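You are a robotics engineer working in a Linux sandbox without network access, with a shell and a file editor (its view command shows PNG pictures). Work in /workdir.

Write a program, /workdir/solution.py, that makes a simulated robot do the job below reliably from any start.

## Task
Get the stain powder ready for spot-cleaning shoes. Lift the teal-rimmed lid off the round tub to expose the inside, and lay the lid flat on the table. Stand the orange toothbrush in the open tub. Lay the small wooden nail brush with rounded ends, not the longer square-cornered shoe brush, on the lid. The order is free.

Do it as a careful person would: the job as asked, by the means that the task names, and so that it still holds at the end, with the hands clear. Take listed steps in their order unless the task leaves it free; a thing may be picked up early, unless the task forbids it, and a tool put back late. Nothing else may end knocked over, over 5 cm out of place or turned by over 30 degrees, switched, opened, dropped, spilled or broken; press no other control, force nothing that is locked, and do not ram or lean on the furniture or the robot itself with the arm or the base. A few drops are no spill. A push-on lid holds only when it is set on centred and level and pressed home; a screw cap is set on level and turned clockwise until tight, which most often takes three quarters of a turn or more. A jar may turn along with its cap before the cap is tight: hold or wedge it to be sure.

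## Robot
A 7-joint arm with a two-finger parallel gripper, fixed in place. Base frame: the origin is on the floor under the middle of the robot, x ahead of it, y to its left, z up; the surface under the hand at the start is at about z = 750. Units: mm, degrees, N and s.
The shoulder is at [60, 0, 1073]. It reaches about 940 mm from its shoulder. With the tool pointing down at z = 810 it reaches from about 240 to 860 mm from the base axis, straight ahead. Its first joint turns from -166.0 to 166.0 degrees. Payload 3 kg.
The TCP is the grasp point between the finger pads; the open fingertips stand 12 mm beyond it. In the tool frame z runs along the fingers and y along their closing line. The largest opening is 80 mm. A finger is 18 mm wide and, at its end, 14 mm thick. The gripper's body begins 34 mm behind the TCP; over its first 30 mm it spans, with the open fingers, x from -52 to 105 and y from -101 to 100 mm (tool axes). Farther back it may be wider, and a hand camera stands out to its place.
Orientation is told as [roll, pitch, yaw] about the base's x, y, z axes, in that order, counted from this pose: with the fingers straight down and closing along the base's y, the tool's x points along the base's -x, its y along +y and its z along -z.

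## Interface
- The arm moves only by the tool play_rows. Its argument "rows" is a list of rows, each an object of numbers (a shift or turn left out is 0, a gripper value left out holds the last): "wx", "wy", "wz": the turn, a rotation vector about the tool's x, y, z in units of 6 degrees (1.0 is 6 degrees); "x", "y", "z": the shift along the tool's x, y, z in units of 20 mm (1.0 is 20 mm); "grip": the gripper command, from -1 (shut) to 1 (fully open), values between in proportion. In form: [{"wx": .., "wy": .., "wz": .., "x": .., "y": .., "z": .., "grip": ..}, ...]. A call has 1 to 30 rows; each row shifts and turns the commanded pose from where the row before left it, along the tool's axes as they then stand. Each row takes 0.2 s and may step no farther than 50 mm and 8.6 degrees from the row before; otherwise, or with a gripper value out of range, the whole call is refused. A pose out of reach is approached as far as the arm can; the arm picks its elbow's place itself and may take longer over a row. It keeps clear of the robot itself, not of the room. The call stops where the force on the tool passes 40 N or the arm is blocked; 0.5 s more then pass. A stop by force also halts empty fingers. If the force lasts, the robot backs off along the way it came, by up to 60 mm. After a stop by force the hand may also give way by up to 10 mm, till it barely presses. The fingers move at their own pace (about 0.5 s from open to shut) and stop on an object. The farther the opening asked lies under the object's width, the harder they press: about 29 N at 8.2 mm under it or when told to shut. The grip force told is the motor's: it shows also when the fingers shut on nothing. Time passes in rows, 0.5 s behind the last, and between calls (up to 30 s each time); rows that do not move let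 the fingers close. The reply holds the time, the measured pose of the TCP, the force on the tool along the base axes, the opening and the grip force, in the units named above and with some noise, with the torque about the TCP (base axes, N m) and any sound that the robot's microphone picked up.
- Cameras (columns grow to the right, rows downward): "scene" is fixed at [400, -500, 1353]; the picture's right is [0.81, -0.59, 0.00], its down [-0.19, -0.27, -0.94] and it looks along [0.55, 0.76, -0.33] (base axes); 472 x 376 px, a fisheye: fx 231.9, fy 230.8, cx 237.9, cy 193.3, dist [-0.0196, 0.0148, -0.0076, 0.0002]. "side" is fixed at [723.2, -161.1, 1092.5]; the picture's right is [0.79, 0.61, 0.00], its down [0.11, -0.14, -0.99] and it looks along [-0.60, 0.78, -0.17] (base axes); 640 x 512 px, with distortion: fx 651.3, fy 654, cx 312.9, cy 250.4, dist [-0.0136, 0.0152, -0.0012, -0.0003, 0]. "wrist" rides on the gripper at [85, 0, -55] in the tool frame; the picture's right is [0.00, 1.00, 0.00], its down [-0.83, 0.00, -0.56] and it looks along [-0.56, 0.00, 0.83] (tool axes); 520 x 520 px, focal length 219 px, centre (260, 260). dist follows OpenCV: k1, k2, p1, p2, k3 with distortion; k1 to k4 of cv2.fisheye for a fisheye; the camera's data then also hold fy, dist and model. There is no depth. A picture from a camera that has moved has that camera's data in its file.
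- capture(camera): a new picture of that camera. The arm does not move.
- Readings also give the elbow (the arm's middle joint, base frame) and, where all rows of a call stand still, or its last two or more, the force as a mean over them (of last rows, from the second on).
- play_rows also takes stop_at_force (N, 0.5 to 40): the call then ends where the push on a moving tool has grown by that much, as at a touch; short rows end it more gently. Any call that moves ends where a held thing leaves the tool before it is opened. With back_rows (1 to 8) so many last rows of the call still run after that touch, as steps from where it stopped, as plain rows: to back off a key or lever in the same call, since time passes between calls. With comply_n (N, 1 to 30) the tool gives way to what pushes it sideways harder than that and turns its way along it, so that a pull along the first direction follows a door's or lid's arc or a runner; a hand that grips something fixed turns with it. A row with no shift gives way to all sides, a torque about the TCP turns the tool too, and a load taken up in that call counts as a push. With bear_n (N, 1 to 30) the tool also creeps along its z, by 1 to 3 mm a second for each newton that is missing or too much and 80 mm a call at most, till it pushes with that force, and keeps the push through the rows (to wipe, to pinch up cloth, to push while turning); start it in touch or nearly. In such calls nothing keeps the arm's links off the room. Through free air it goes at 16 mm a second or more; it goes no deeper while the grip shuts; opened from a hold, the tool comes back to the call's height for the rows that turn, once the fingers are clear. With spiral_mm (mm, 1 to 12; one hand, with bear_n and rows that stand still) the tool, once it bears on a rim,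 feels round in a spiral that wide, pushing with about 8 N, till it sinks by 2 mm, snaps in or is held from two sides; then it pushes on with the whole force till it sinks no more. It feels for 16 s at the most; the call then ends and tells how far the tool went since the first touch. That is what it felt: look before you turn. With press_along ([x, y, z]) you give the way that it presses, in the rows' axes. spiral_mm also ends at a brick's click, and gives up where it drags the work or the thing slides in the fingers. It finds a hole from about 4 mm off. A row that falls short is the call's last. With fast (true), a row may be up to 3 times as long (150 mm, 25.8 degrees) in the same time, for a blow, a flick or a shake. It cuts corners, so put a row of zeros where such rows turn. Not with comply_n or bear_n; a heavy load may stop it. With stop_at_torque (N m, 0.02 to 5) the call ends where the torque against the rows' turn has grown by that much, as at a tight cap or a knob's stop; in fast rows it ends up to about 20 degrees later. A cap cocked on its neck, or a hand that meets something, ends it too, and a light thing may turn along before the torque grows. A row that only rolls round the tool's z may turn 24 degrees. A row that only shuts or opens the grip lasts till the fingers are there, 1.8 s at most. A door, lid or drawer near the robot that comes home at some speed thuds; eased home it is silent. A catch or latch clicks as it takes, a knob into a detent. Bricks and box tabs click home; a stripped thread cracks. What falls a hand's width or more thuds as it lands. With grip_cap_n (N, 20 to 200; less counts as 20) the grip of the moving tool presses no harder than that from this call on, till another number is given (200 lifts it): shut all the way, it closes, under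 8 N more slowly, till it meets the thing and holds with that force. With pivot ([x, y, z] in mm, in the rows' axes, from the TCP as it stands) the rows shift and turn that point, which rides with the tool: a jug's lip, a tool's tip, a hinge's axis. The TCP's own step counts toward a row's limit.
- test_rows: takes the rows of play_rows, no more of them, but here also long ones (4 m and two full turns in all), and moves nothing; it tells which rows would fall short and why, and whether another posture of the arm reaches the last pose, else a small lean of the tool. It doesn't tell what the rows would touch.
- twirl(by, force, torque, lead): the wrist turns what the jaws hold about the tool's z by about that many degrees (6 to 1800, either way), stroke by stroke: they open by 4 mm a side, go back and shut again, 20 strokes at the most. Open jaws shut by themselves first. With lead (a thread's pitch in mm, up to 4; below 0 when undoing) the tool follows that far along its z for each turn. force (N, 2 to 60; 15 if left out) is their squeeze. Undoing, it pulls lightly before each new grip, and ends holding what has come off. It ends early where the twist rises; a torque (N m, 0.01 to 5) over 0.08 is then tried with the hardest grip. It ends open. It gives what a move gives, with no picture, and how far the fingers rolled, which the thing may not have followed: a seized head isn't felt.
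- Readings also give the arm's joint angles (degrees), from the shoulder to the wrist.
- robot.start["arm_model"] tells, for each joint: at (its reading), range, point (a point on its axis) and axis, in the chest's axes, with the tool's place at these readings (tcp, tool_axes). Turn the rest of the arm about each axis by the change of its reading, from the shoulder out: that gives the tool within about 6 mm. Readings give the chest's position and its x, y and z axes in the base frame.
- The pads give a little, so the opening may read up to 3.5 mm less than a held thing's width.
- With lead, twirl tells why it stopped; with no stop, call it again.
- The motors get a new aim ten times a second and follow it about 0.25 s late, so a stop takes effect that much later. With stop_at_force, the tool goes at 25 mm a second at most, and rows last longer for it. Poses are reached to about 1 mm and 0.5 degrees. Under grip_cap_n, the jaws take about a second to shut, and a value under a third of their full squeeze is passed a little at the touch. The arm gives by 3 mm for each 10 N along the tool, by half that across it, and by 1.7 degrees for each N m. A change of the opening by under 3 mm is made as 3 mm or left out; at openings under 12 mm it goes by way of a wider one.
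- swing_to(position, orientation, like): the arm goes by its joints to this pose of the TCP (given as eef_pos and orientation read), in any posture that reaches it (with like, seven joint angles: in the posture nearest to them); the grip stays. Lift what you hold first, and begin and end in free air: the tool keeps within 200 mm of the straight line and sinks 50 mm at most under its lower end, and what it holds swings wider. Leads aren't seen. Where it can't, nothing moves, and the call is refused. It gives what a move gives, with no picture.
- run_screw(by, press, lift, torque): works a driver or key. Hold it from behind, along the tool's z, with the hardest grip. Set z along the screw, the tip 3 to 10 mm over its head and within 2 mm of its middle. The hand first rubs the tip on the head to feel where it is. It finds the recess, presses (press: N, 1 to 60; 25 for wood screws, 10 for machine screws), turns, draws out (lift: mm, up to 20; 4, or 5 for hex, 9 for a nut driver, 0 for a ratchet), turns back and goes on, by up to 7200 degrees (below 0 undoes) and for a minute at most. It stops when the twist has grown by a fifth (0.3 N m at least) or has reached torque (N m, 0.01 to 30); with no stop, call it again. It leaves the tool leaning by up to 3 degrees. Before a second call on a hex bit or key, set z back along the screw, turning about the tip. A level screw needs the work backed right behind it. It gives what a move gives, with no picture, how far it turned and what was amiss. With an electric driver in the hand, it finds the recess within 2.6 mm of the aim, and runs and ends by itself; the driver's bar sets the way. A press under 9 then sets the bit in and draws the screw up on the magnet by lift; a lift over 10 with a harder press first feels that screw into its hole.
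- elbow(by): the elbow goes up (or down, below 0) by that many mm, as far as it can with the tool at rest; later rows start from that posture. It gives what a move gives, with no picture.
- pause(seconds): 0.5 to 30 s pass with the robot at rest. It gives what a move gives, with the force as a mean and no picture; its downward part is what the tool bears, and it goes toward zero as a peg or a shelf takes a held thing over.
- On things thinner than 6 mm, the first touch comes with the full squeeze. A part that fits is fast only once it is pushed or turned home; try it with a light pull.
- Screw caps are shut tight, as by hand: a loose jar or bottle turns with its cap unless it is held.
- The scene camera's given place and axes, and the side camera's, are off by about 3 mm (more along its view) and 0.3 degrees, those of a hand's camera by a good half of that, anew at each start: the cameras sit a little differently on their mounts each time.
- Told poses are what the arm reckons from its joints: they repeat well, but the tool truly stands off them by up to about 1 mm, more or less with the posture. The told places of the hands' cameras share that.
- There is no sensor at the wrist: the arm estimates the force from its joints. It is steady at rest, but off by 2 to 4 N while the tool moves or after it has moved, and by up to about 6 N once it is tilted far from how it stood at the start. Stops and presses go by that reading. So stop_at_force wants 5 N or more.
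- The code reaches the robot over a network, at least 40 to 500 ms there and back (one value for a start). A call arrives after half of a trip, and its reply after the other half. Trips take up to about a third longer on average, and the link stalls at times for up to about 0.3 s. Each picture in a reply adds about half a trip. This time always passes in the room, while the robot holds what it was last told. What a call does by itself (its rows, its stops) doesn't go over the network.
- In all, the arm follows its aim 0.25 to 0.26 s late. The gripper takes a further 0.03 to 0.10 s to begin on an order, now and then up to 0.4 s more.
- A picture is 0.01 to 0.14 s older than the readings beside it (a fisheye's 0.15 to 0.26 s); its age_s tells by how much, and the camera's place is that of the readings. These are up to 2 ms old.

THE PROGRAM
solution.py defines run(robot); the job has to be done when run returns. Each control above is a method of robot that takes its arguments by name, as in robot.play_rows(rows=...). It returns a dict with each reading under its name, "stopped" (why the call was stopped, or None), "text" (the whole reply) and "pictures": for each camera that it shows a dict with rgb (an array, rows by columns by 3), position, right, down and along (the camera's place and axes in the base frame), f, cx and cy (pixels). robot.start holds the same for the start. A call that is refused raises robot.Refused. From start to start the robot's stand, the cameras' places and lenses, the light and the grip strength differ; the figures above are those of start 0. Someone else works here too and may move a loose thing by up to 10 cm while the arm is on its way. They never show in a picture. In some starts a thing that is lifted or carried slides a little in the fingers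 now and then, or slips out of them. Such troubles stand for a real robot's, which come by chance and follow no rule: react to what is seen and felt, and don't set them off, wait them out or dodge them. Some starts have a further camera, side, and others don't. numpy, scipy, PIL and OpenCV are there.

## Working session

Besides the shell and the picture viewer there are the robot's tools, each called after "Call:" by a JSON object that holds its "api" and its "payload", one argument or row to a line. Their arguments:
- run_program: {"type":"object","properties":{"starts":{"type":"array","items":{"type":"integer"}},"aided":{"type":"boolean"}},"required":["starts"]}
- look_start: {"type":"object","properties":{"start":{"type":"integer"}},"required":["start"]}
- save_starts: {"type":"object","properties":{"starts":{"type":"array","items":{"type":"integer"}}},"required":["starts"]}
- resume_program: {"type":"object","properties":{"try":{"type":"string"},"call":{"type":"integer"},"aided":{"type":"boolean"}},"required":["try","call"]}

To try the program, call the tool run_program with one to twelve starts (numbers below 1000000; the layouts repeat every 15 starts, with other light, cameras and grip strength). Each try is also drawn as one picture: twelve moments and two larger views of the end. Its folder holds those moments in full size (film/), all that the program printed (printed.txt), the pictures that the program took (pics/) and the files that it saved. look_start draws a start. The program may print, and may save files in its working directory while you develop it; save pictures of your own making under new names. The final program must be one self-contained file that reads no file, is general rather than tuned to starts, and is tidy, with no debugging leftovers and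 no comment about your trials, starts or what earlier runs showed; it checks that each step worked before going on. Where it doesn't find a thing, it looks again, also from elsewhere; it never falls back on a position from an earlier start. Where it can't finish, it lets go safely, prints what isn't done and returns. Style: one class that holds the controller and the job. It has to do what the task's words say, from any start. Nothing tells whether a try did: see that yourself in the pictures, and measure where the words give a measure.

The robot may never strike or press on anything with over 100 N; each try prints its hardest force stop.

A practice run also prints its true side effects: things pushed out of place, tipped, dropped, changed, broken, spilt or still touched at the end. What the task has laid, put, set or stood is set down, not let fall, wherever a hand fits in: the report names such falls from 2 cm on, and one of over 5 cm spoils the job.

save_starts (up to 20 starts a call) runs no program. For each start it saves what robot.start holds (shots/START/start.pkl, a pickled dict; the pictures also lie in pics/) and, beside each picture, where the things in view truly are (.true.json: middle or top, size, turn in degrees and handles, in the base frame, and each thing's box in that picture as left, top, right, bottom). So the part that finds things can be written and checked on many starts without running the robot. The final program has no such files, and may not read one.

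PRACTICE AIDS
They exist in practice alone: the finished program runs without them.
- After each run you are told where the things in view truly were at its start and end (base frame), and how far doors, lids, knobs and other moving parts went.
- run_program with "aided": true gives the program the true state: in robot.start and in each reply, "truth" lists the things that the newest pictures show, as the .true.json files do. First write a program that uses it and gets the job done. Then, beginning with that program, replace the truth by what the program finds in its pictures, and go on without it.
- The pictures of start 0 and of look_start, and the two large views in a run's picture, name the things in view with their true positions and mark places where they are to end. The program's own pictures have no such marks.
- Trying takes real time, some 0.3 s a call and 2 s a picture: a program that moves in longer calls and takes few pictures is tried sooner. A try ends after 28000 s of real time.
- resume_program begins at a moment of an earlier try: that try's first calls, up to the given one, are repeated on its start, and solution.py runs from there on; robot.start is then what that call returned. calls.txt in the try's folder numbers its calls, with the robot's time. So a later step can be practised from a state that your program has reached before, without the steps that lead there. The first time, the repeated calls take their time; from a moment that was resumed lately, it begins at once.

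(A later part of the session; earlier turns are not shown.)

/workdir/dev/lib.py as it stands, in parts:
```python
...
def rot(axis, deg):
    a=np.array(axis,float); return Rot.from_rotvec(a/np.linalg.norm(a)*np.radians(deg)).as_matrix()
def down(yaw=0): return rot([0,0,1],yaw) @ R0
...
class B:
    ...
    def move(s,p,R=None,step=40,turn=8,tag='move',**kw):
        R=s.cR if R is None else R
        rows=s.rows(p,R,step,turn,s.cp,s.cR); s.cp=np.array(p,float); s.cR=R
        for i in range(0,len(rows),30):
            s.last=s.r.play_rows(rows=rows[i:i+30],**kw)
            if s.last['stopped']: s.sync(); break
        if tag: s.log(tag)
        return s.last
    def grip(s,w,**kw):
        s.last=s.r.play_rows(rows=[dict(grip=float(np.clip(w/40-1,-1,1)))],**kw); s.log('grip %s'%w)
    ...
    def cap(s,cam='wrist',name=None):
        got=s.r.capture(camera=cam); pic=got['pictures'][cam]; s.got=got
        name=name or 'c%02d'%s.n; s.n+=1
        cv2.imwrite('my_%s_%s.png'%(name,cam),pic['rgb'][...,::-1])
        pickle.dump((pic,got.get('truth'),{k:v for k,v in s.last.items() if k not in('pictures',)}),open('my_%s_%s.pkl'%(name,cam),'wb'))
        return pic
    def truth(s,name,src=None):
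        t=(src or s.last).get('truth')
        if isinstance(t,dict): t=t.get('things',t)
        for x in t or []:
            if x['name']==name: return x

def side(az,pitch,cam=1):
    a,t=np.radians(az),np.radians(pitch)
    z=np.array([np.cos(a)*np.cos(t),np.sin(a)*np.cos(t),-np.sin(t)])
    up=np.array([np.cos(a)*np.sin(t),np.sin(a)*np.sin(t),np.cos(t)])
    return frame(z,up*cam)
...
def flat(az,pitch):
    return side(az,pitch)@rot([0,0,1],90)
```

View /tmp/z.png

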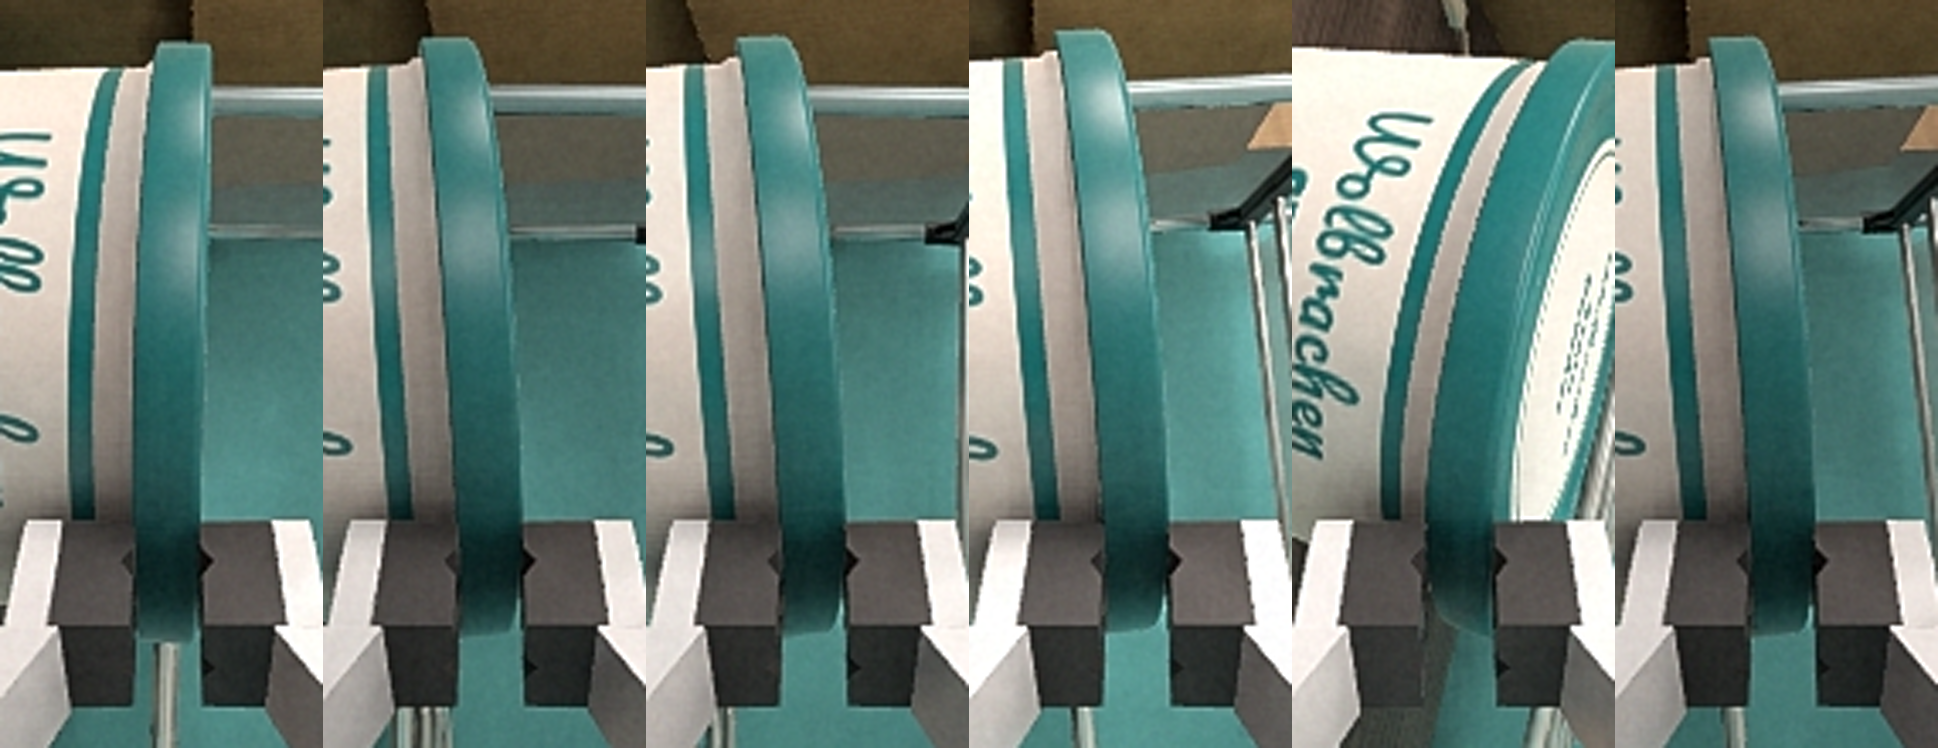

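```bash
cd /workdir && cat > dev/e3.py <<'EOF'
def run(robot):
    b=B(robot); b.st('start')
    az=130; u=np.array([np.cos(np.radians(az)),np.sin(np.radians(az)),0])
    L=np.array([180,570,874.])
    b.cp=L-u*63; b.cR=side(az,3)
    def go(dz,pit,roll=0,step=4):
        Q=side(az,pit)@rot([0,0,1],roll)
        b.move(L-u*53+[0,0,dz]-Q[:,2]*10,Q,step=step,turn=1.5,tag=None); b.st('%s %s %s'%(dz,pit,roll))
        return 'pop' in b.last['text'] or b.last['gripper_width']<3
    go(20,3,step=2); b.cap()
    for dz in (40,50,65,80,100,110):
        v=np.array([0,0,dz])-u*dz*0.8
        d=b.cR.T@v/20
        b.last=robot.play_rows(rows=[dict(x=d[0],y=d[1],z=d[2])],fast=True); b.cp=b.cp+v; b.st('jerk %d'%dz); b.cap()
        if 'pop' in b.last['text'] or b.last['gripper_width']<3: return
        if go(20,3,step=10): return
EOF
cat dev/lib.py dev/e3.py > solution.py
```

```text
(no output)
```

Call:
{"api": "resume_program", "payload": {
  "try": "runs/004_start0",
  "call": 16,
  "aided": true
}}

```text
start 0: the program ran to its end; ended at 25 s after 10 calls; force stops 0; side effects: powder tub/cap is still touched; picture: runs/012_start0/film.png
truly, at the start (base frame, mm): stain powder tub middle [180.0, 570.0, 813.0], turned 0.0 degrees; toothbrush middle [380.0, 450.0, 758.0], turned 0.0 degrees; nail brush middle [360.0, 580.0, 767.0], turned 0.0 degrees; lid middle [180.0, 570.0, 874.0], turned 0.0 degrees
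truly, at the end (base frame, mm): stain powder tub middle [248.0, 493.0, 813.0], turned 7.0 degrees; toothbrush middle [380.0, 450.0, 758.0], turned 0.0 degrees; nail brush middle [360.0, 580.0, 767.0], turned 0.0 degrees; lid middle [212.0, 530.0, 952.0], turned 1.0 degrees; scrubber handle middle [471.0, 661.0, 803.0], turned to 14.9 degrees (shut 0.0, open 80.0); white scrubber middle [505.0, 728.0, 778.0], turned 63.0 degrees; scrubber pad middle [501.0, 721.0, 759.0]; charging lead plug middle [19.0, 745.0, 753.0], turned -105.0 degrees; right box flap middle [4.0, 844.0, 955.0], turned to 0.1 degrees (shut -255.0, open 0.0); cream charging lead middle [552.0, 795.0, 850.0]
truly, parts that move: scrubber handle turns from 0 (shut) to 80 (open) degrees: 14.9 at the start, 14.9 to 14.9 on the way, 14.9 at the end; right box flap turns from -255 (shut) to 0 (open) degrees: 0.1 at the start, 0.1 to 0.1 on the way, 0.1 at the end; front box flap turns from -245 (shut) to 0 (open) degrees: 0.1 at the start, 0.1 to 0.1 on the way, 0.1 at the end
start      14.7 [221.2, 521.3, 874.8] [87.3, -0.3, 40.0] F [0.6, -3.2, 3.6] T [0.29, -0.12, -0.31] w 8.5 lid [180, 570, 874] (0, 0.0) tub [180, 570, 813] (0, 0.0)  
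20 3 0     17.5 [220.8, 521.3, 894.9] [86.6, -0.2, 40.0] F [0.7, -2.0, -3.1] T [-0.01, -0.36, -0.37] w 8.5 lid [179, 570, 886] (9, 1.0) tub [186, 563, 825] (9, 1.0)  
jerk 40    18.8 [240.8, 497.0, 934.5] [87.0, -0.3, 39.9] F [1.0, -2.9, -4.4] T [0.0, -0.11, -0.54] w 8.5 lid [199, 545, 925] (9, 1.0) tub [206, 538, 864] (9, 1.0)  
20 3 0     20.9 [220.4, 521.7, 894.4] [86.9, -0.3, 39.9] F [2.2, -1.3, -4.9] T [0.08, -0.26, 0.03] w 8.5 lid [179, 570, 885] (9, 1.0) tub [185, 562, 824] (9, 1.0)  
jerk 50    21.7 [245.7, 490.8, 944.4] [86.9, -0.3, 39.9] F [-0.3, -1.8, -5.2] T [0.11, -0.27, -0.26] w 8.5 lid [204, 539, 935] (10, 1.0) tub [211, 531, 874] (10, 2.0)  
20 3 0     24.0 [220.3, 521.8, 894.3] [87.0, -0.3, 39.9] F [0.1, -1.9, -4.6] T [0.13, -0.29, -0.34] w 8.5 lid [179, 570, 884] (10, 1.0) tub [186, 562, 824] (10, 2.0)  
jerk 65    24.9 [253.6, 481.9, 962.2] [87.4, -0.4, 39.9] F [4.7, -1.7, 0.6] T [0.13, -0.07, 0.18] w 8.5 lid [212, 530, 954] (8, 1.0) tub [251, 489, 817] (6, 7.0)  ['heard: pop']
```

```bash
cd /workdir && cat > dev/e6.py <<'EOF'
def run(robot):
    b=B(robot)
    L=np.array(b.truth('lid')['centre'])
    az=130; u=np.array([np.cos(np.radians(az)),np.sin(np.radians(az)),0])
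    R=side(az,5); C=np.array([0,14,12.])
    def go(d,z,step=3,**kw):
        b.move(np.r_[L[:2],z]-u*d-R@C,R,step=step,tag=None,**kw); b.st('%s %s'%(d,z))
    b.move(L-u*110+[0,0,200],down(az-90))
    b.move(L-u*110+[0,0,100],R); b.grip(0)
    go(80,900,30); go(65,867,10); go(51,867,2); b.cap()
    for z in (870,873,876,879): go(51,z,1); b.cap()
    for w in (12,18,24,30,40,50,60):
        b.last=robot.play_rows(rows=[dict(grip=w/40-1)]); b.st('w%d'%w); b.cap()
        if 'pop' in b.last['text']: break
EOF
cat dev/lib.py dev/e6.py > solution.py
```

```text
(no output)
```

Call:
{"api": "run_program", "payload": {
  "starts": [0],
  "aided": true
}}

```text
start 0: the program ran to its end; ended at 18 s after 17 calls; force stops 0; side effects: powder tub is still touched; powder tub/cap is still touched; picture: runs/013_start0/film.png
truly, at the start (base frame, mm): stain powder tub middle [180.0, 570.0, 813.0], turned 0.0 degrees; toothbrush middle [380.0, 450.0, 758.0], turned 0.0 degrees; nail brush middle [360.0, 580.0, 767.0], turned 0.0 degrees; lid middle [180.0, 570.0, 874.0], turned 0.0 degrees
truly, at the end (base frame, mm): stain powder tub middle [180.0, 570.0, 813.0], turned 3.0 degrees; toothbrush middle [380.0, 450.0, 758.0], turned 0.0 degrees; nail brush middle [360.0, 580.0, 767.0], turned 0.0 degrees; lid middle [178.0, 571.0, 882.0], turned 3.0 degrees; scrubber handle middle [471.0, 661.0, 803.0], turned to 14.9 degrees (shut 0.0, open 80.0); charging lead plug middle [19.0, 745.0, 753.0], turned -105.0 degrees; white scrubber middle [505.0, 728.0, 778.0], turned 63.0 degrees; scrubber pad middle [501.0, 721.0, 759.0]; right box flap middle [4.0, 844.0, 955.0], turned to 0.1 degrees (shut -255.0, open 0.0); front box flap middle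 [-185.0, 630.0, 954.0], turned to 0.1 degrees (shut -245.0, open 0.0); cream charging lead middle [552.0, 795.0, 850.0]; wooden shoe brush middle [635.0, 665.0, 767.0], turned 58.0 degrees
truly, parts that move: scrubber handle turns from 0 (shut) to 80 (open) degrees: 14.9 at the start, 14.9 to 14.9 on the way, 14.9 at the end; right box flap turns from -255 (shut) to 0 (open) degrees: 0.1 at the start, 0.1 to 0.1 on the way, 0.1 at the end; front box flap turns from -245 (shut) to 0 (open) degrees: 0.1 at the start, 0.1 to 0.1 on the way, 0.1 at the end
move t 1.8 p [250.9, 485.7, 1073.6] o [-0.1, 0.2, 40.2] F [0.3, -1.6, -0.3] w 79.9 ff 0.0 q [72.5, -4.3, -3.9, 123.2, -0.4, 61.3, 28.7] stop  []
move t 4.6 p [250.7, 485.8, 974.0] o [85.0, 0.0, 39.7] F [0.7, -3.6, 1.2] w 79.9 ff 0.0 q [67.4, 14.5, -21.0, 136.8, 96.3, 86.5, -59.8] stop  []
grip 0 t 5.9 p [250.5, 486.0, 973.5] o [84.9, 0.2, 39.8] F [-1.2, -5.6, 1.2] w 0.0 ff 22.7 q [67.4, 14.5, -21.0, 136.7, 96.3, 86.4, -59.7] stop  []
80 900     7.1 [239.6, 498.3, 886.7] [85.0, 0.0, 40.1] F [1.0, -2.8, 1.3] T [0.34, -0.15, -0.08] w 0.0 lid [180, 570, 874] (0, 0.0) tub [180, 570, 813] (0, 0.0)  
65 867     8.6 [230.2, 510.1, 853.6] [84.9, 0.0, 40.0] F [1.1, -0.5, 0.5] T [0.4, -0.13, 0.05] w 0.0 lid [180, 570, 874] (0, 0.0) tub [180, 570, 813] (0, 0.0)  
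51 867     10.6 [220.9, 520.8, 853.9] [84.9, 0.1, 40.0] F [0.9, -3.2, 0.1] T [0.37, -0.21, -0.3] w 0.0 lid [180, 570, 874] (0, 0.0) tub [180, 570, 813] (0, 0.0)  
51 870     12.1 [220.8, 520.4, 857.2] [84.9, 0.1, 40.0] F [2.3, -3.0, 1.1] T [0.19, -0.26, -0.23] w 0.0 lid [179, 571, 874] (0, 0.0) tub [180, 570, 813] (0, 0.0)  
51 873     13.6 [220.8, 520.9, 859.7] [84.8, 0.1, 40.0] F [-0.8, -0.5, -3.2] T [0.29, -0.13, -0.25] w 0.0 lid [179, 571, 875] (1, 0.0) tub [180, 570, 813] (1, 0.0)  
51 876     15.1 [220.5, 521.3, 863.0] [84.8, 0.1, 40.0] F [0.9, -1.5, -1.7] T [0.21, -0.1, -0.27] w 0.0 lid [179, 572, 876] (3, 0.0) tub [181, 569, 815] (3, 0.0)  
51 879     16.5 [221.4, 520.9, 865.6] [84.8, 0.1, 40.0] F [-0.1, -1.7, -2.5] T [0.27, -0.02, -0.41] w 0.0 lid [180, 571, 877] (5, 0.0) tub [183, 567, 816] (5, 0.0)  
w12        17.8 [221.5, 520.6, 866.7] [84.9, 0.1, 40.0] F [0.8, -2.7, 1.2] T [0.24, -0.12, -0.43] w 11.8 lid [178, 571, 882] (9, 3.0) tub [180, 570, 813] (0, 3.0)  ['heard: pop']
```

```bash
cd /workdir && tail -3 runs/013_start0/calls.txt && cat > dev/e7.py <<'EOF'
def run(robot):
    b=B(robot)
    L=np.array([180,570,874.])
    az=130; u=np.array([np.cos(np.radians(az)),np.sin(np.radians(az)),0]); Z=np.array([0,0,1.])
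    def go(P,pit,C,step=3,turn=5,tag='',**kw):
        R=side(az,pit); b.move(P-R@np.array(C,float),R,step=step,turn=turn,tag=None,**kw); b.st(tag)
    T=[0,0,12]
    go(L-u*51+Z*(865-874),5,[0,20,12],2,tag='lower'); b.cap()
    go(L-u*66+Z*(865-874),5,[0,20,12],5,tag='back'); b.grip(30)
    go(L-u*66+Z*3,1,T,5,tag='up'); b.cap()
    go(L-u*51.5+Z*3,1,T,3,tag='in'); b.cap()
    b.grip(0); b.st(); b.cap()
    go(L-u*51.5+Z*25,1,T,4,tag='lift'); b.cap()
    G=np.array([60,450,750.]); th=45; t=np.radians(th)
    far=G+u*56
    tip=far-u*(108*np.cos(t)-5*np.sin(t))+Z*(108*np.sin(t)+5*np.cos(t))
    go(np.r_[tip[:2],900],1,T,20,tag='carry'); b.cap('side')
    go(tip+Z*15,th,T,20,tag='lean'); b.cap()
    go(tip,th,T,3,tag='touch'); b.cap(); b.cap('side')
    w=8.5
    for w,a in ((16,42.5),(26,39),(38,35),(50,31),(64,26),(80,20),(80,14),(80,8)):
        a=np.radians(a); corner=far-u*112*np.cos(a)+Z*112*np.sin(a)+u*1.5
        R=side(az,th); p=corner-R@np.array([0,-w/2,8])
        rows=b.rows(p,R,4,5,b.cp,b.cR); b.cp=p; b.cR=R
        rows[0]['grip']=w/40-1
        b.last=robot.play_rows(rows=rows); b.st('w%d'%w); b.cap()
    b.move(b.cp-u*20+Z*3,step=3); b.st('out'); b.cap()
    b.move(b.cp+Z*200,down(40)); b.st()
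    b.move([220,570,1000],down(0)@rot([0,1,0],34)); b.cap()
    b.move([220,500,950],down(0)); b.cap(); b.cap('side')
    b.grip(0); b.move([180,570,950],down(0)); b.move([180,570,880],down(0)); b.move([180,570,845],down(0),step=3,stop_at_force=5); b.cap()
    b.move([180,570,950],down(0))
EOF
cat dev/lib.py dev/e7.py > solution.py
```

```text
15 16.7 s capture
16 17.8 s play_rows
17 18.0 s capture
```

Call:
{"api": "resume_program", "payload": {
  "try": "runs/013_start0",
  "call": 16,
  "aided": true
}}

```text
start 0: the program ran to its end; ended at 67 s after 49 calls; force stops 0; side effects: none; picture: runs/014_start0/film.png
truly, at the start (base frame, mm): stain powder tub middle [180.0, 570.0, 813.0], turned 0.0 degrees; toothbrush middle [380.0, 450.0, 758.0], turned 0.0 degrees; nail brush middle [360.0, 580.0, 767.0], turned 0.0 degrees; lid middle [180.0, 570.0, 874.0], turned 0.0 degrees
truly, at the end (base frame, mm): stain powder tub middle [179.0, 571.0, 813.0], turned 4.0 degrees; toothbrush middle [386.0, 447.0, 758.0], turned 2.0 degrees; nail brush middle [360.0, 580.0, 767.0], turned 0.0 degrees; lid middle [54.0, 460.0, 755.0], turned 5.0 degrees; charging lead plug middle [19.0, 745.0, 753.0], turned -105.0 degrees; right box flap middle [4.0, 844.0, 955.0], turned to 0.1 degrees (shut -255.0, open 0.0); scrubber handle middle [471.0, 661.0, 803.0], turned to 14.9 degrees (shut 0.0, open 80.0); front box flap middle [-185.0, 630.0, 954.0], turned to 0.1 degrees (shut -245.0, open 0.0); white scrubber middle [505.0, 728.0, 778.0], turned 63.0 degrees; scrubber pad middle [501.0, 721.0, 759.0]; red trainer middle [-188.0, 854.0, 943.0], turned 76.0 degrees; cream charging lead middle [552.0, 795.0, 850.0]
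truly, parts that move: scrubber handle turns from 0 (shut) to 80 (open) degrees: 14.9 at the start, 14.9 to 14.9 on the way, 14.9 at the end; right box flap turns from -255 (shut) to 0 (open) degrees: 0.1 at the start, 0.1 to 0.1 on the way, 0.1 at the end; front box flap turns from -245 (shut) to 0 (open) degrees: 0.1 at the start, 0.1 to 0.1 on the way, 0.1 at the end
, 0.13, 0.16] w 37.4 lid [54, 460, 755] (0, 5.0) tub [179, 571, 813] (0, 4.0)  
w50        43.9 [75.7, 430.6, 831.5] [45.4, 0.0, 39.9] F [0.3, 0.5, 1.1] T [0.05, -0.08, 0.14] w 49.6 lid [54, 460, 755] (0, 5.0) tub [179, 571, 813] (0, 4.0)  
w64        45.5 [75.5, 430.3, 827.3] [45.4, 0.0, 39.9] F [0.2, -0.7, 1.1] T [0.2, -0.04, 0.03] w 63.6 lid [54, 460, 755] (0, 5.0) tub [179, 571, 813] (0, 4.0)  
w80        46.7 [75.0, 431.7, 822.7] [45.4, 0.0, 39.9] F [0.5, -1.5, 1.9] T [0.27, -0.12, -0.07] w 79.5 lid [54, 460, 755] (0, 5.0) tub [179, 571, 813] (0, 4.0)  
w80        48.2 [77.7, 428.9, 810.5] [45.4, 0.0, 39.9] F [0.8, -1.7, 0.4] T [0.26, 0.05, -0.12] w 79.5 lid [54, 460, 755] (0, 5.0) tub [179, 571, 813] (0, 4.0)  
w80        49.7 [78.6, 427.5, 799.8] [45.4, 0.0, 39.9] F [1.7, -2.4, 0.4] T [0.28, 0.29, -0.15] w 79.5 lid [54, 460, 755] (0, 5.0) tub [179, 571, 813] (0, 4.0)  
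move t 52.0 p [91.5, 412.3, 802.4] o [45.4, 0.0, 39.9] F [-0.1, -1.0, 0.8] w 79.5 ff 0.0 q [84.2, 14.4, -5.6, 151.5, 114.9, 39.0, -71.0] stop  []
out        52.0 [91.5, 412.3, 802.4] [45.4, 0.0, 39.9] F [-0.1, -1.0, 0.8] T [0.08, -0.09, -0.33] w 79.5 lid [54, 460, 755] (0, 5.0) tub [179, 571, 813] (0, 4.0)  
move t 54.4 p [91.7, 411.3, 1002.5] o [0.1, -0.1, 39.8] F [0.2, -0.9, -1.3] w 79.5 ff 0.0 q [68.7, -18.9, 17.0, 149.0, 7.1, 49.2, 40.3] stop  []
           54.4 [91.7, 411.3, 1002.5] [0.1, -0.1, 39.8] F [0.2, -0.9, -1.3] T [0.41, 0.01, -0.1] w 79.5 lid [54, 460, 755] (0, 5.0) tub [179, 571, 813] (0, 4.0)  
move t 56.4 p [218.6, 570.9, 1000.7] o [0.0, 33.9, 0.0] F [1.8, -2.1, -0.5] w 79.5 ff 0.0 q [57.9, 19.9, 8.4, 103.4, 29.0, 74.0, 53.7] stop  []
move t 58.3 p [218.8, 500.9, 949.9] o [0.2, 0.2, -0.1] F [2.3, -0.3, -2.6] w 79.5 ff 0.0 q [66.3, 5.7, 6.1, 131.0, -0.6, 43.2, 72.8] stop  []
grip 0 t 60.0 p [218.8, 500.7, 949.8] o [0.1, 0.2, 0.0] F [1.9, 1.3, -2.0] w 0.0 ff 22.8 q [66.3, 5.7, 6.1, 130.9, -0.6, 43.3, 72.8] stop  []
move t 61.4 p [178.6, 570.6, 950.8] o [0.0, 0.1, 0.0] F [0.0, 0.2, 0.2] w 0.0 ff 22.8 q [69.8, 14.5, 8.7, 118.6, -2.8, 47.2, 80.1] stop  []
move t 62.5 p [179.4, 571.3, 880.4] o [0.1, 0.2, 0.0] F [0.2, -0.3, -0.4] w 0.0 ff 22.4 q [72.3, 21.5, 6.0, 120.2, -3.2, 38.4, 80.3] stop  []
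move t 65.5 p [179.0, 570.5, 846.0] o [0.1, 0.2, 0.0] F [1.1, -1.2, 0.7] w 0.0 ff 22.9 q [72.5, 25.5, 5.7, 120.3, -4.0, 34.4, 80.8] stop  []
move t 67.0 p [179.0, 569.7, 951.0] o [0.1, 0.2, 0.0] F [2.8, -1.9, -0.9] w 0.0 ff 23.1 q [71.2, 14.2, 7.2, 119.0, -2.1, 46.9, 79.6] stop  []
```

```bash
cd /workdir/runs/014_start0 && head -18 printed.txt | cut -c1-230; python3 -c "
import cv2,numpy as np,glob
fs=sorted(glob.glob('my_c*png')); print(fs)
pick=[fs[i] for i in (0,2,4,6,7,9,10,18,19)]
w=[cv2.resize(cv2.imread(f),(520,520)) for f in pick]
cv2.imwrite('/tmp/z.png',np.vstack([np.hstack(w[i:i+3]) for i in (0,3,6)]))
"
```

```text
lower      20.6 [221.1, 521.3, 846.4] [84.8, 0.0, 40.0] F [1.0, -1.6, -0.5] T [0.42, 0.02, -0.01] w 11.8 lid [177, 572, 878] (4, 2.0) tub [179, 571, 813] (0, 4.0)  
back       22.3 [230.1, 510.4, 846.9] [84.8, 0.1, 40.0] F [1.4, -1.1, 0.8] T [0.27, 0.02, -0.07] w 11.8 lid [177, 572, 878] (4, 2.0) tub [179, 571, 813] (0, 4.0)  
grip 30 t 23.4 p [230.4, 510.4, 846.7] o [84.9, 0.1, 40.0] F [2.1, -1.7, 3.2] w 30.0 ff 0.1 q [65.9, 34.9, -15.1, 128.8, 103.7, 89.2, -71.1] stop  []
up         25.4 [229.2, 510.5, 876.6] [89.2, 0.0, 39.9] F [0.6, -0.8, 0.6] T [0.27, -0.17, -0.06] w 30.0 lid [177, 572, 878] (4, 2.0) tub [179, 571, 813] (0, 4.0)  
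in         27.3 [219.5, 521.7, 877.1] [89.2, 0.0, 40.0] F [0.1, -2.9, 0.0] T [0.41, -0.3, -0.29] w 30.0 lid [177, 572, 878] (4, 2.0) tub [179, 571, 813] (0, 4.0)  
grip 0 t 28.6 p [220.3, 522.2, 880.1] o [89.6, -0.2, 39.9] F [0.1, -2.5, 6.5] w 8.5 ff 29.1 q [66.2, 32.2, -14.5, 129.7, 105.5, 92.2, -70.0] stop  []
           28.6 [220.3, 522.2, 880.1] [89.6, -0.2, 39.9] F [0.1, -2.5, 6.5] T [0.37, -0.13, -0.41] w 8.5 lid [178, 572, 881] (1, 2.0) tub [179, 571, 813] (0, 4.0)  
lift       30.6 [220.0, 521.6, 899.2] [89.2, 0.0, 40.0] F [1.6, -3.2, -0.4] T [0.26, -0.02, -0.17] w 8.5 lid [178, 572, 900] (1, 2.0) tub [179, 571, 813] (0, 4.0)  
carry      33.3 [77.7, 428.0, 899.7] [89.2, -0.1, 39.9] F [0.9, -1.6, 1.8] T [0.4, -0.01, -0.26] w 8.5 lid [35, 478, 900] (1, 2.0) tub [179, 571, 813] (0, 4.0)  
lean       36.0 [76.0, 431.2, 853.1] [45.3, 0.0, 39.9] F [0.4, -0.6, 1.0] T [0.11, 0.09, 0.06] w 8.5 lid [45, 468, 808] (43, 10.0) tub [179, 571, 813] (0, 4.0)  
touch      37.8 [74.6, 431.3, 837.9] [45.4, 0.0, 39.9] F [0.1, -1.2, -0.9] T [0.33, -0.1, 0.0] w 8.5 lid [44, 468, 793] (43, 10.0) tub [179, 571, 813] (0, 4.0)  
w16        39.6 [74.6, 431.0, 837.2] [45.4, 0.0, 39.9] F [1.3, -0.7, 0.3] T [0.26, -0.06, 0.17] w 15.5 lid [47, 469, 790] (42, 12.0) tub [179, 571, 813] (0, 4.0)  
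w26        41.2 [75.5, 430.6, 835.2] [45.4, 0.0, 39.9] F [1.9, -1.2, -0.2] T [0.32, 0.09, 0.09] w 25.5 lid [48, 467, 788] (38, 11.0) tub [179, 571, 813] (0, 4.0)  
w38        42.3 [75.5, 430.4, 833.4] [45.4, 0.0, 39.9] F [1.5, 0.3, -1.7] T [0.29, 0.13, 0.16] w 37.4 lid [54, 460, 755] (0, 5.0) tub [179, 571, 813] (0, 4.0)  
w50        43.9 [75.7, 430.6, 831.5] [45.4, 0.0, 39.9] F [0.3, 0.5, 1.1] T [0.05, -0.08, 0.14] w 49.6 lid [54, 460, 755] (0, 5.0) tub [179, 571, 813] (0, 4.0)  
w64        45.5 [75.5, 430.3, 827.3] [45.4, 0.0, 39.9] F [0.2, -0.7, 1.1] T [0.2, -0.04, 0.03] w 63.6 lid [54, 460, 755] (0, 5.0) tub [179, 571, 813] (0, 4.0)  
w80        46.7 [75.0, 431.7, 822.7] [45.4, 0.0, 39.9] F [0.5, -1.5, 1.9] T [0.27, -0.12, -0.07] w 79.5 lid [54, 460, 755] (0, 5.0) tub [179, 571, 813] (0, 4.0)  
w80        48.2 [77.7, 428.9, 810.5] [45.4, 0.0, 39.9] F [0.8, -1.7, 0.4] T [0.26, 0.05, -0.12] w 79.5 lid [54, 460, 755] (0, 5.0) tub [179, 571, 813] (0, 4.0)  
['my_c00_wrist.png', 'my_c01_wrist.png', 'my_c02_wrist.png', 'my_c03_wrist.png', 'my_c04_wrist.png', 'my_c05_side.png', 'my_c06_wrist.png', 'my_c07_wrist.png', 'my_c08_side.png', 'my_c09_wrist.png', 'my_c10_wrist.png', 'my_c11_wrist.png', 'my_c12_wrist.png', 'my_c13_wrist.png', 'my_c14_wrist.png', 'my_c15_wrist.png', 'my_c16_wrist.png', 'my_c17_wrist.png', 'my_c18_wrist.png', 'my_c19_wrist.png', 'my_c20_side.png', 'my_c21_wrist.png']
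```

View /tmp/z.png

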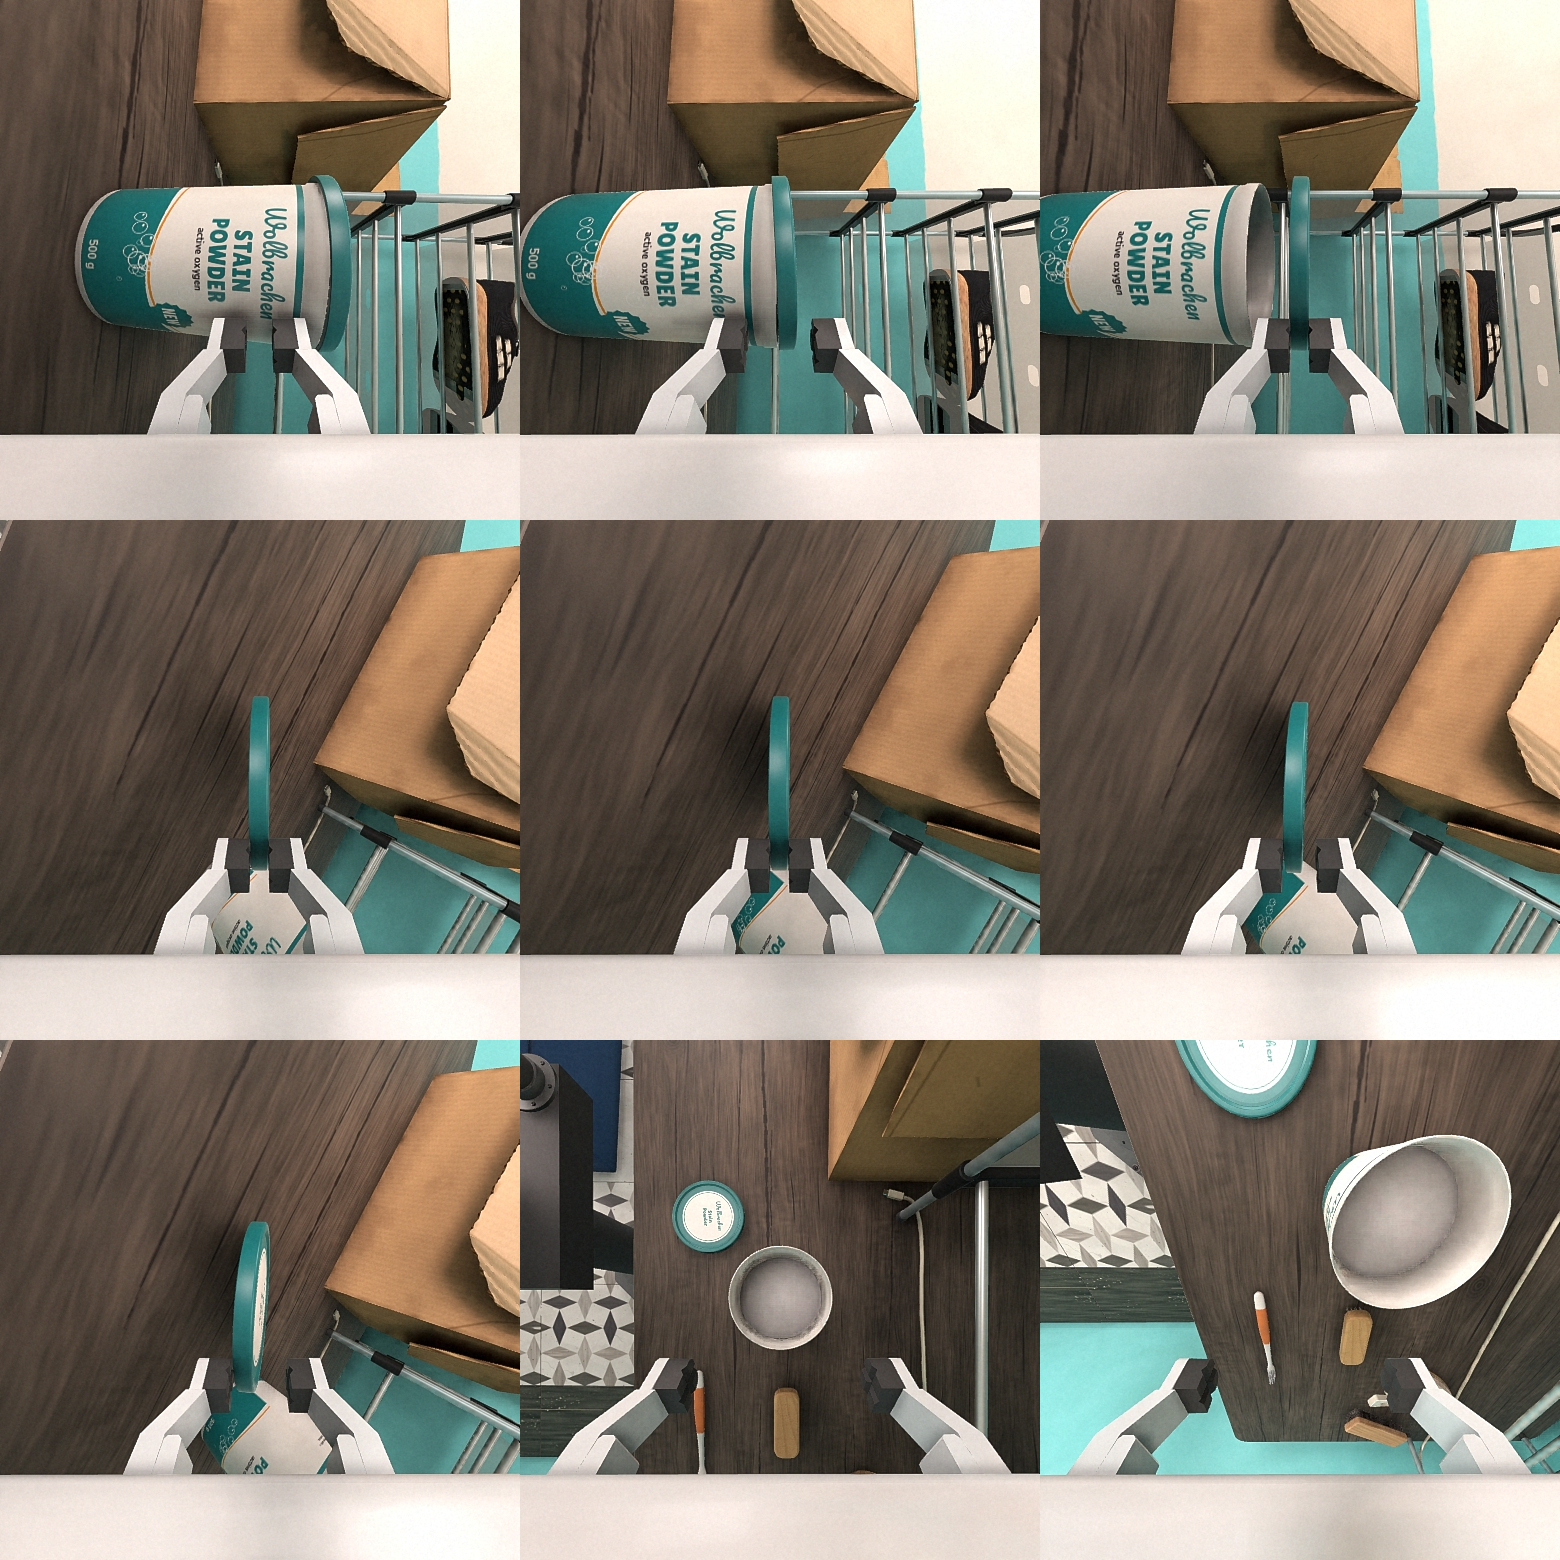

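```bash
cd /workdir && tail -2 runs/014_start0/calls.txt && cat > dev/e8.py <<'EOF'
def run(robot):
    b=B(robot); Z=np.array([0,0,1.])
    def tb(tag):
        t=b.truth('toothbrush'); l=b.last
        print(tag,l['eef_pos'],l['orientation'],l['wrist_force'],l['gripper_width'],l['joint angles'],t and (t['centre'],t['yaw'],t['tilt'],t['foot_top_z']),(l['stopped'] or '')[:30])
    b.grip(40)
    G=np.array([318,445,763.5])
    b.move(G+Z*190,down(2),tag=None); b.move(G+Z*60,tag=None); b.cap(); tb('above')
    b.move(G,step=10,tag=None); b.cap(); b.grip(0); b.cap(); tb('grip')
    b.move(G+Z*200,tag=None); b.cap(); tb('up')
    T=np.array([179,571,0.]); az=150
    b.move(T+Z*1060,flat(az,0),tag=None); b.cap(); b.cap('side'); tb('over')
    for z in (1010,995,985,975,960,945):
        b.move(T+Z*z,step=3,stop_at_force=6,tag=None); tb('z%d'%z); b.cap()
        if b.last['stopped']: break
    b.cap('side')
    b.grip(50); tb('open'); b.cap(); b.cap('side')
EOF
cat dev/lib.py dev/e8.py > solution.py
```

```text
64 65.7 s capture
65 67.0 s play_rows
```

Call:
{"api": "resume_program", "payload": {
  "try": "runs/014_start0",
  "call": 65,
  "aided": true
}}

```text
start 0: the program ran to its end; ended at 95 s after 29 calls; force stops 0; side effects: none; picture: runs/015_start0/film.png
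truly, at the start (base frame, mm): stain powder tub middle [180.0, 570.0, 813.0], turned 0.0 degrees; toothbrush middle [380.0, 450.0, 758.0], turned 0.0 degrees; nail brush middle [360.0, 580.0, 767.0], turned 0.0 degrees; lid middle [180.0, 570.0, 874.0], turned 0.0 degrees
truly, at the end (base frame, mm): stain powder tub middle [179.0, 571.0, 813.0], turned 4.0 degrees; toothbrush middle [471.0, 424.0, 758.0], turned 2.0 degrees; nail brush middle [360.0, 580.0, 767.0], turned 0.0 degrees; lid middle [54.0, 460.0, 755.0], turned 5.0 degrees; charging lead plug middle [19.0, 745.0, 753.0], turned -105.0 degrees; right box flap middle [4.0, 844.0, 955.0], turned to 0.1 degrees (shut -255.0, open 0.0); scrubber handle middle [471.0, 661.0, 803.0], turned to 14.9 degrees (shut 0.0, open 80.0); front box flap middle [-185.0, 630.0, 954.0], turned to 0.1 degrees (shut -245.0, open 0.0); white scrubber middle [505.0, 728.0, 778.0], turned 63.0 degrees; scrubber pad middle [501.0, 721.0, 759.0]; red trainer middle [-188.0, 854.0, 943.0], turned 76.0 degrees; cream charging lead middle [552.0, 795.0, 850.0]
truly, parts that move: scrubber handle turns from 0 (shut) to 80 (open) degrees: 14.9 at the start, 14.9 to 14.9 on the way, 14.9 at the end; right box flap turns from -255 (shut) to 0 (open) degrees: 0.1 at the start, 0.1 to 0.1 on the way, 0.1 at the end; front box flap turns from -245 (shut) to 0 (open) degrees: 0.1 at the start, 0.1 to 0.1 on the way, 0.1 at the end
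grip 40 t 68.0 p [179.0, 569.9, 950.5] o [0.1, 0.2, 0.0] F [1.3, -2.5, -0.7] w 40.0 ff 0.0 q [71.2, 14.3, 7.2, 118.9, -2.1, 46.9, 79.6] stop  []
above [319.0, 446.4, 823.3] [0.1, -0.2, 1.8] [1.8, 0.7, -0.3] 40.0 [60.6, 20.3, -0.7, 134.1, 0.3, 25.4, 57.9] ([394.0, 445.0, 758.0], 2.0, 0, [750.0, 767.0]) 
grip 0 t 74.5 p [318.3, 446.0, 763.2] o [0.1, -0.2, 1.8] F [1.1, -0.1, -0.1] w 0.0 ff 22.5 q [60.5, 29.3, -0.5, 132.2, 0.3, 18.2, 58.0] stop  []
grip [318.3, 446.0, 763.2] [0.1, -0.2, 1.8] [1.1, -0.1, -0.1] 0.0 [60.5, 29.3, -0.5, 132.2, 0.3, 18.2, 58.0] ([471.0, 424.0, 758.0], 2.0, 0, [750.0, 767.0]) 
up [317.7, 446.2, 963.0] [0.2, -0.3, 1.8] [0.2, -0.7, -0.5] 0.0 [59.7, 2.7, 0.3, 132.6, -0.2, 44.4, 58.3] ([471.0, 424.0, 758.0], 2.0, 0, [750.0, 767.0]) 
over [179.5, 571.9, 1060.1] [5.7, 90.0, -24.3] [0.6, -1.4, 2.5] 0.0 [51.6, 17.6, 6.1, 119.5, 86.7, 90.4, 43.0] ([471.0, 424.0, 758.0], 2.0, 0, [750.0, 767.0]) 
z1010 [179.1, 571.9, 1009.7] [-4.2, 90.0, -34.1] [0.5, -3.2, -0.5] 0.0 [51.4, 23.2, 6.4, 118.9, 86.1, 89.6, 38.1] ([471.0, 424.0, 758.0], 2.0, 0, [750.0, 767.0]) 
z995 [179.1, 572.1, 995.1] [-6.0, 90.0, -35.9] [0.4, -2.9, 0.1] 0.0 [51.3, 25.0, 6.5, 118.5, 86.0, 89.4, 36.7] ([471.0, 424.0, 758.0], 2.0, 0, [750.0, 767.0]) 
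z985 [179.0, 571.7, 985.7] [5.1, 90.0, -24.8] [0.6, -3.3, 0.3] 0.0 [51.3, 26.2, 6.6, 118.2, 85.9, 89.2, 35.8] ([471.0, 424.0, 758.0], 2.0, 0, [750.0, 767.0]) 
z975 [179.0, 571.9, 975.0] [4.6, 90.0, -25.3] [-0.3, -3.2, 1.3] 0.0 [51.2, 27.5, 6.7, 117.9, 85.7, 89.1, 34.9] ([471.0, 424.0, 758.0], 2.0, 0, [750.0, 767.0]) 
z960 [178.7, 572.3, 960.7] [14.0, 90.0, -15.9] [-0.4, -0.9, -1.3] 0.0 [51.2, 29.4, 6.7, 117.3, 85.6, 88.8, 33.6] ([471.0, 424.0, 758.0], 2.0, 0, [750.0, 767.0]) 
z945 [178.9, 571.7, 945.7] [7.2, 90.0, -22.7] [1.0, -1.7, 0.8] 0.0 [51.1, 31.3, 6.8, 116.7, 85.4, 88.6, 32.4] ([471.0, 424.0, 758.0], 2.0, 0, [750.0, 767.0]) 
grip 50 t 94.9 p [178.9, 571.7, 945.6] o [-1.7, 90.0, -31.6] F [1.4, -0.7, 0.5] w 50.3 ff 0.1 q [51.1, 31.3, 6.8, 116.7, 85.4, 88.5, 32.4] stop  []
open [178.9, 571.7, 945.6] [-1.7, 90.0, -31.6] [1.4, -0.7, 0.5] 50.3 [51.1, 31.3, 6.8, 116.7, 85.4, 88.5, 32.4] ([471.0, 424.0, 758.0], 2.0, 0, [750.0, 767.0])
```

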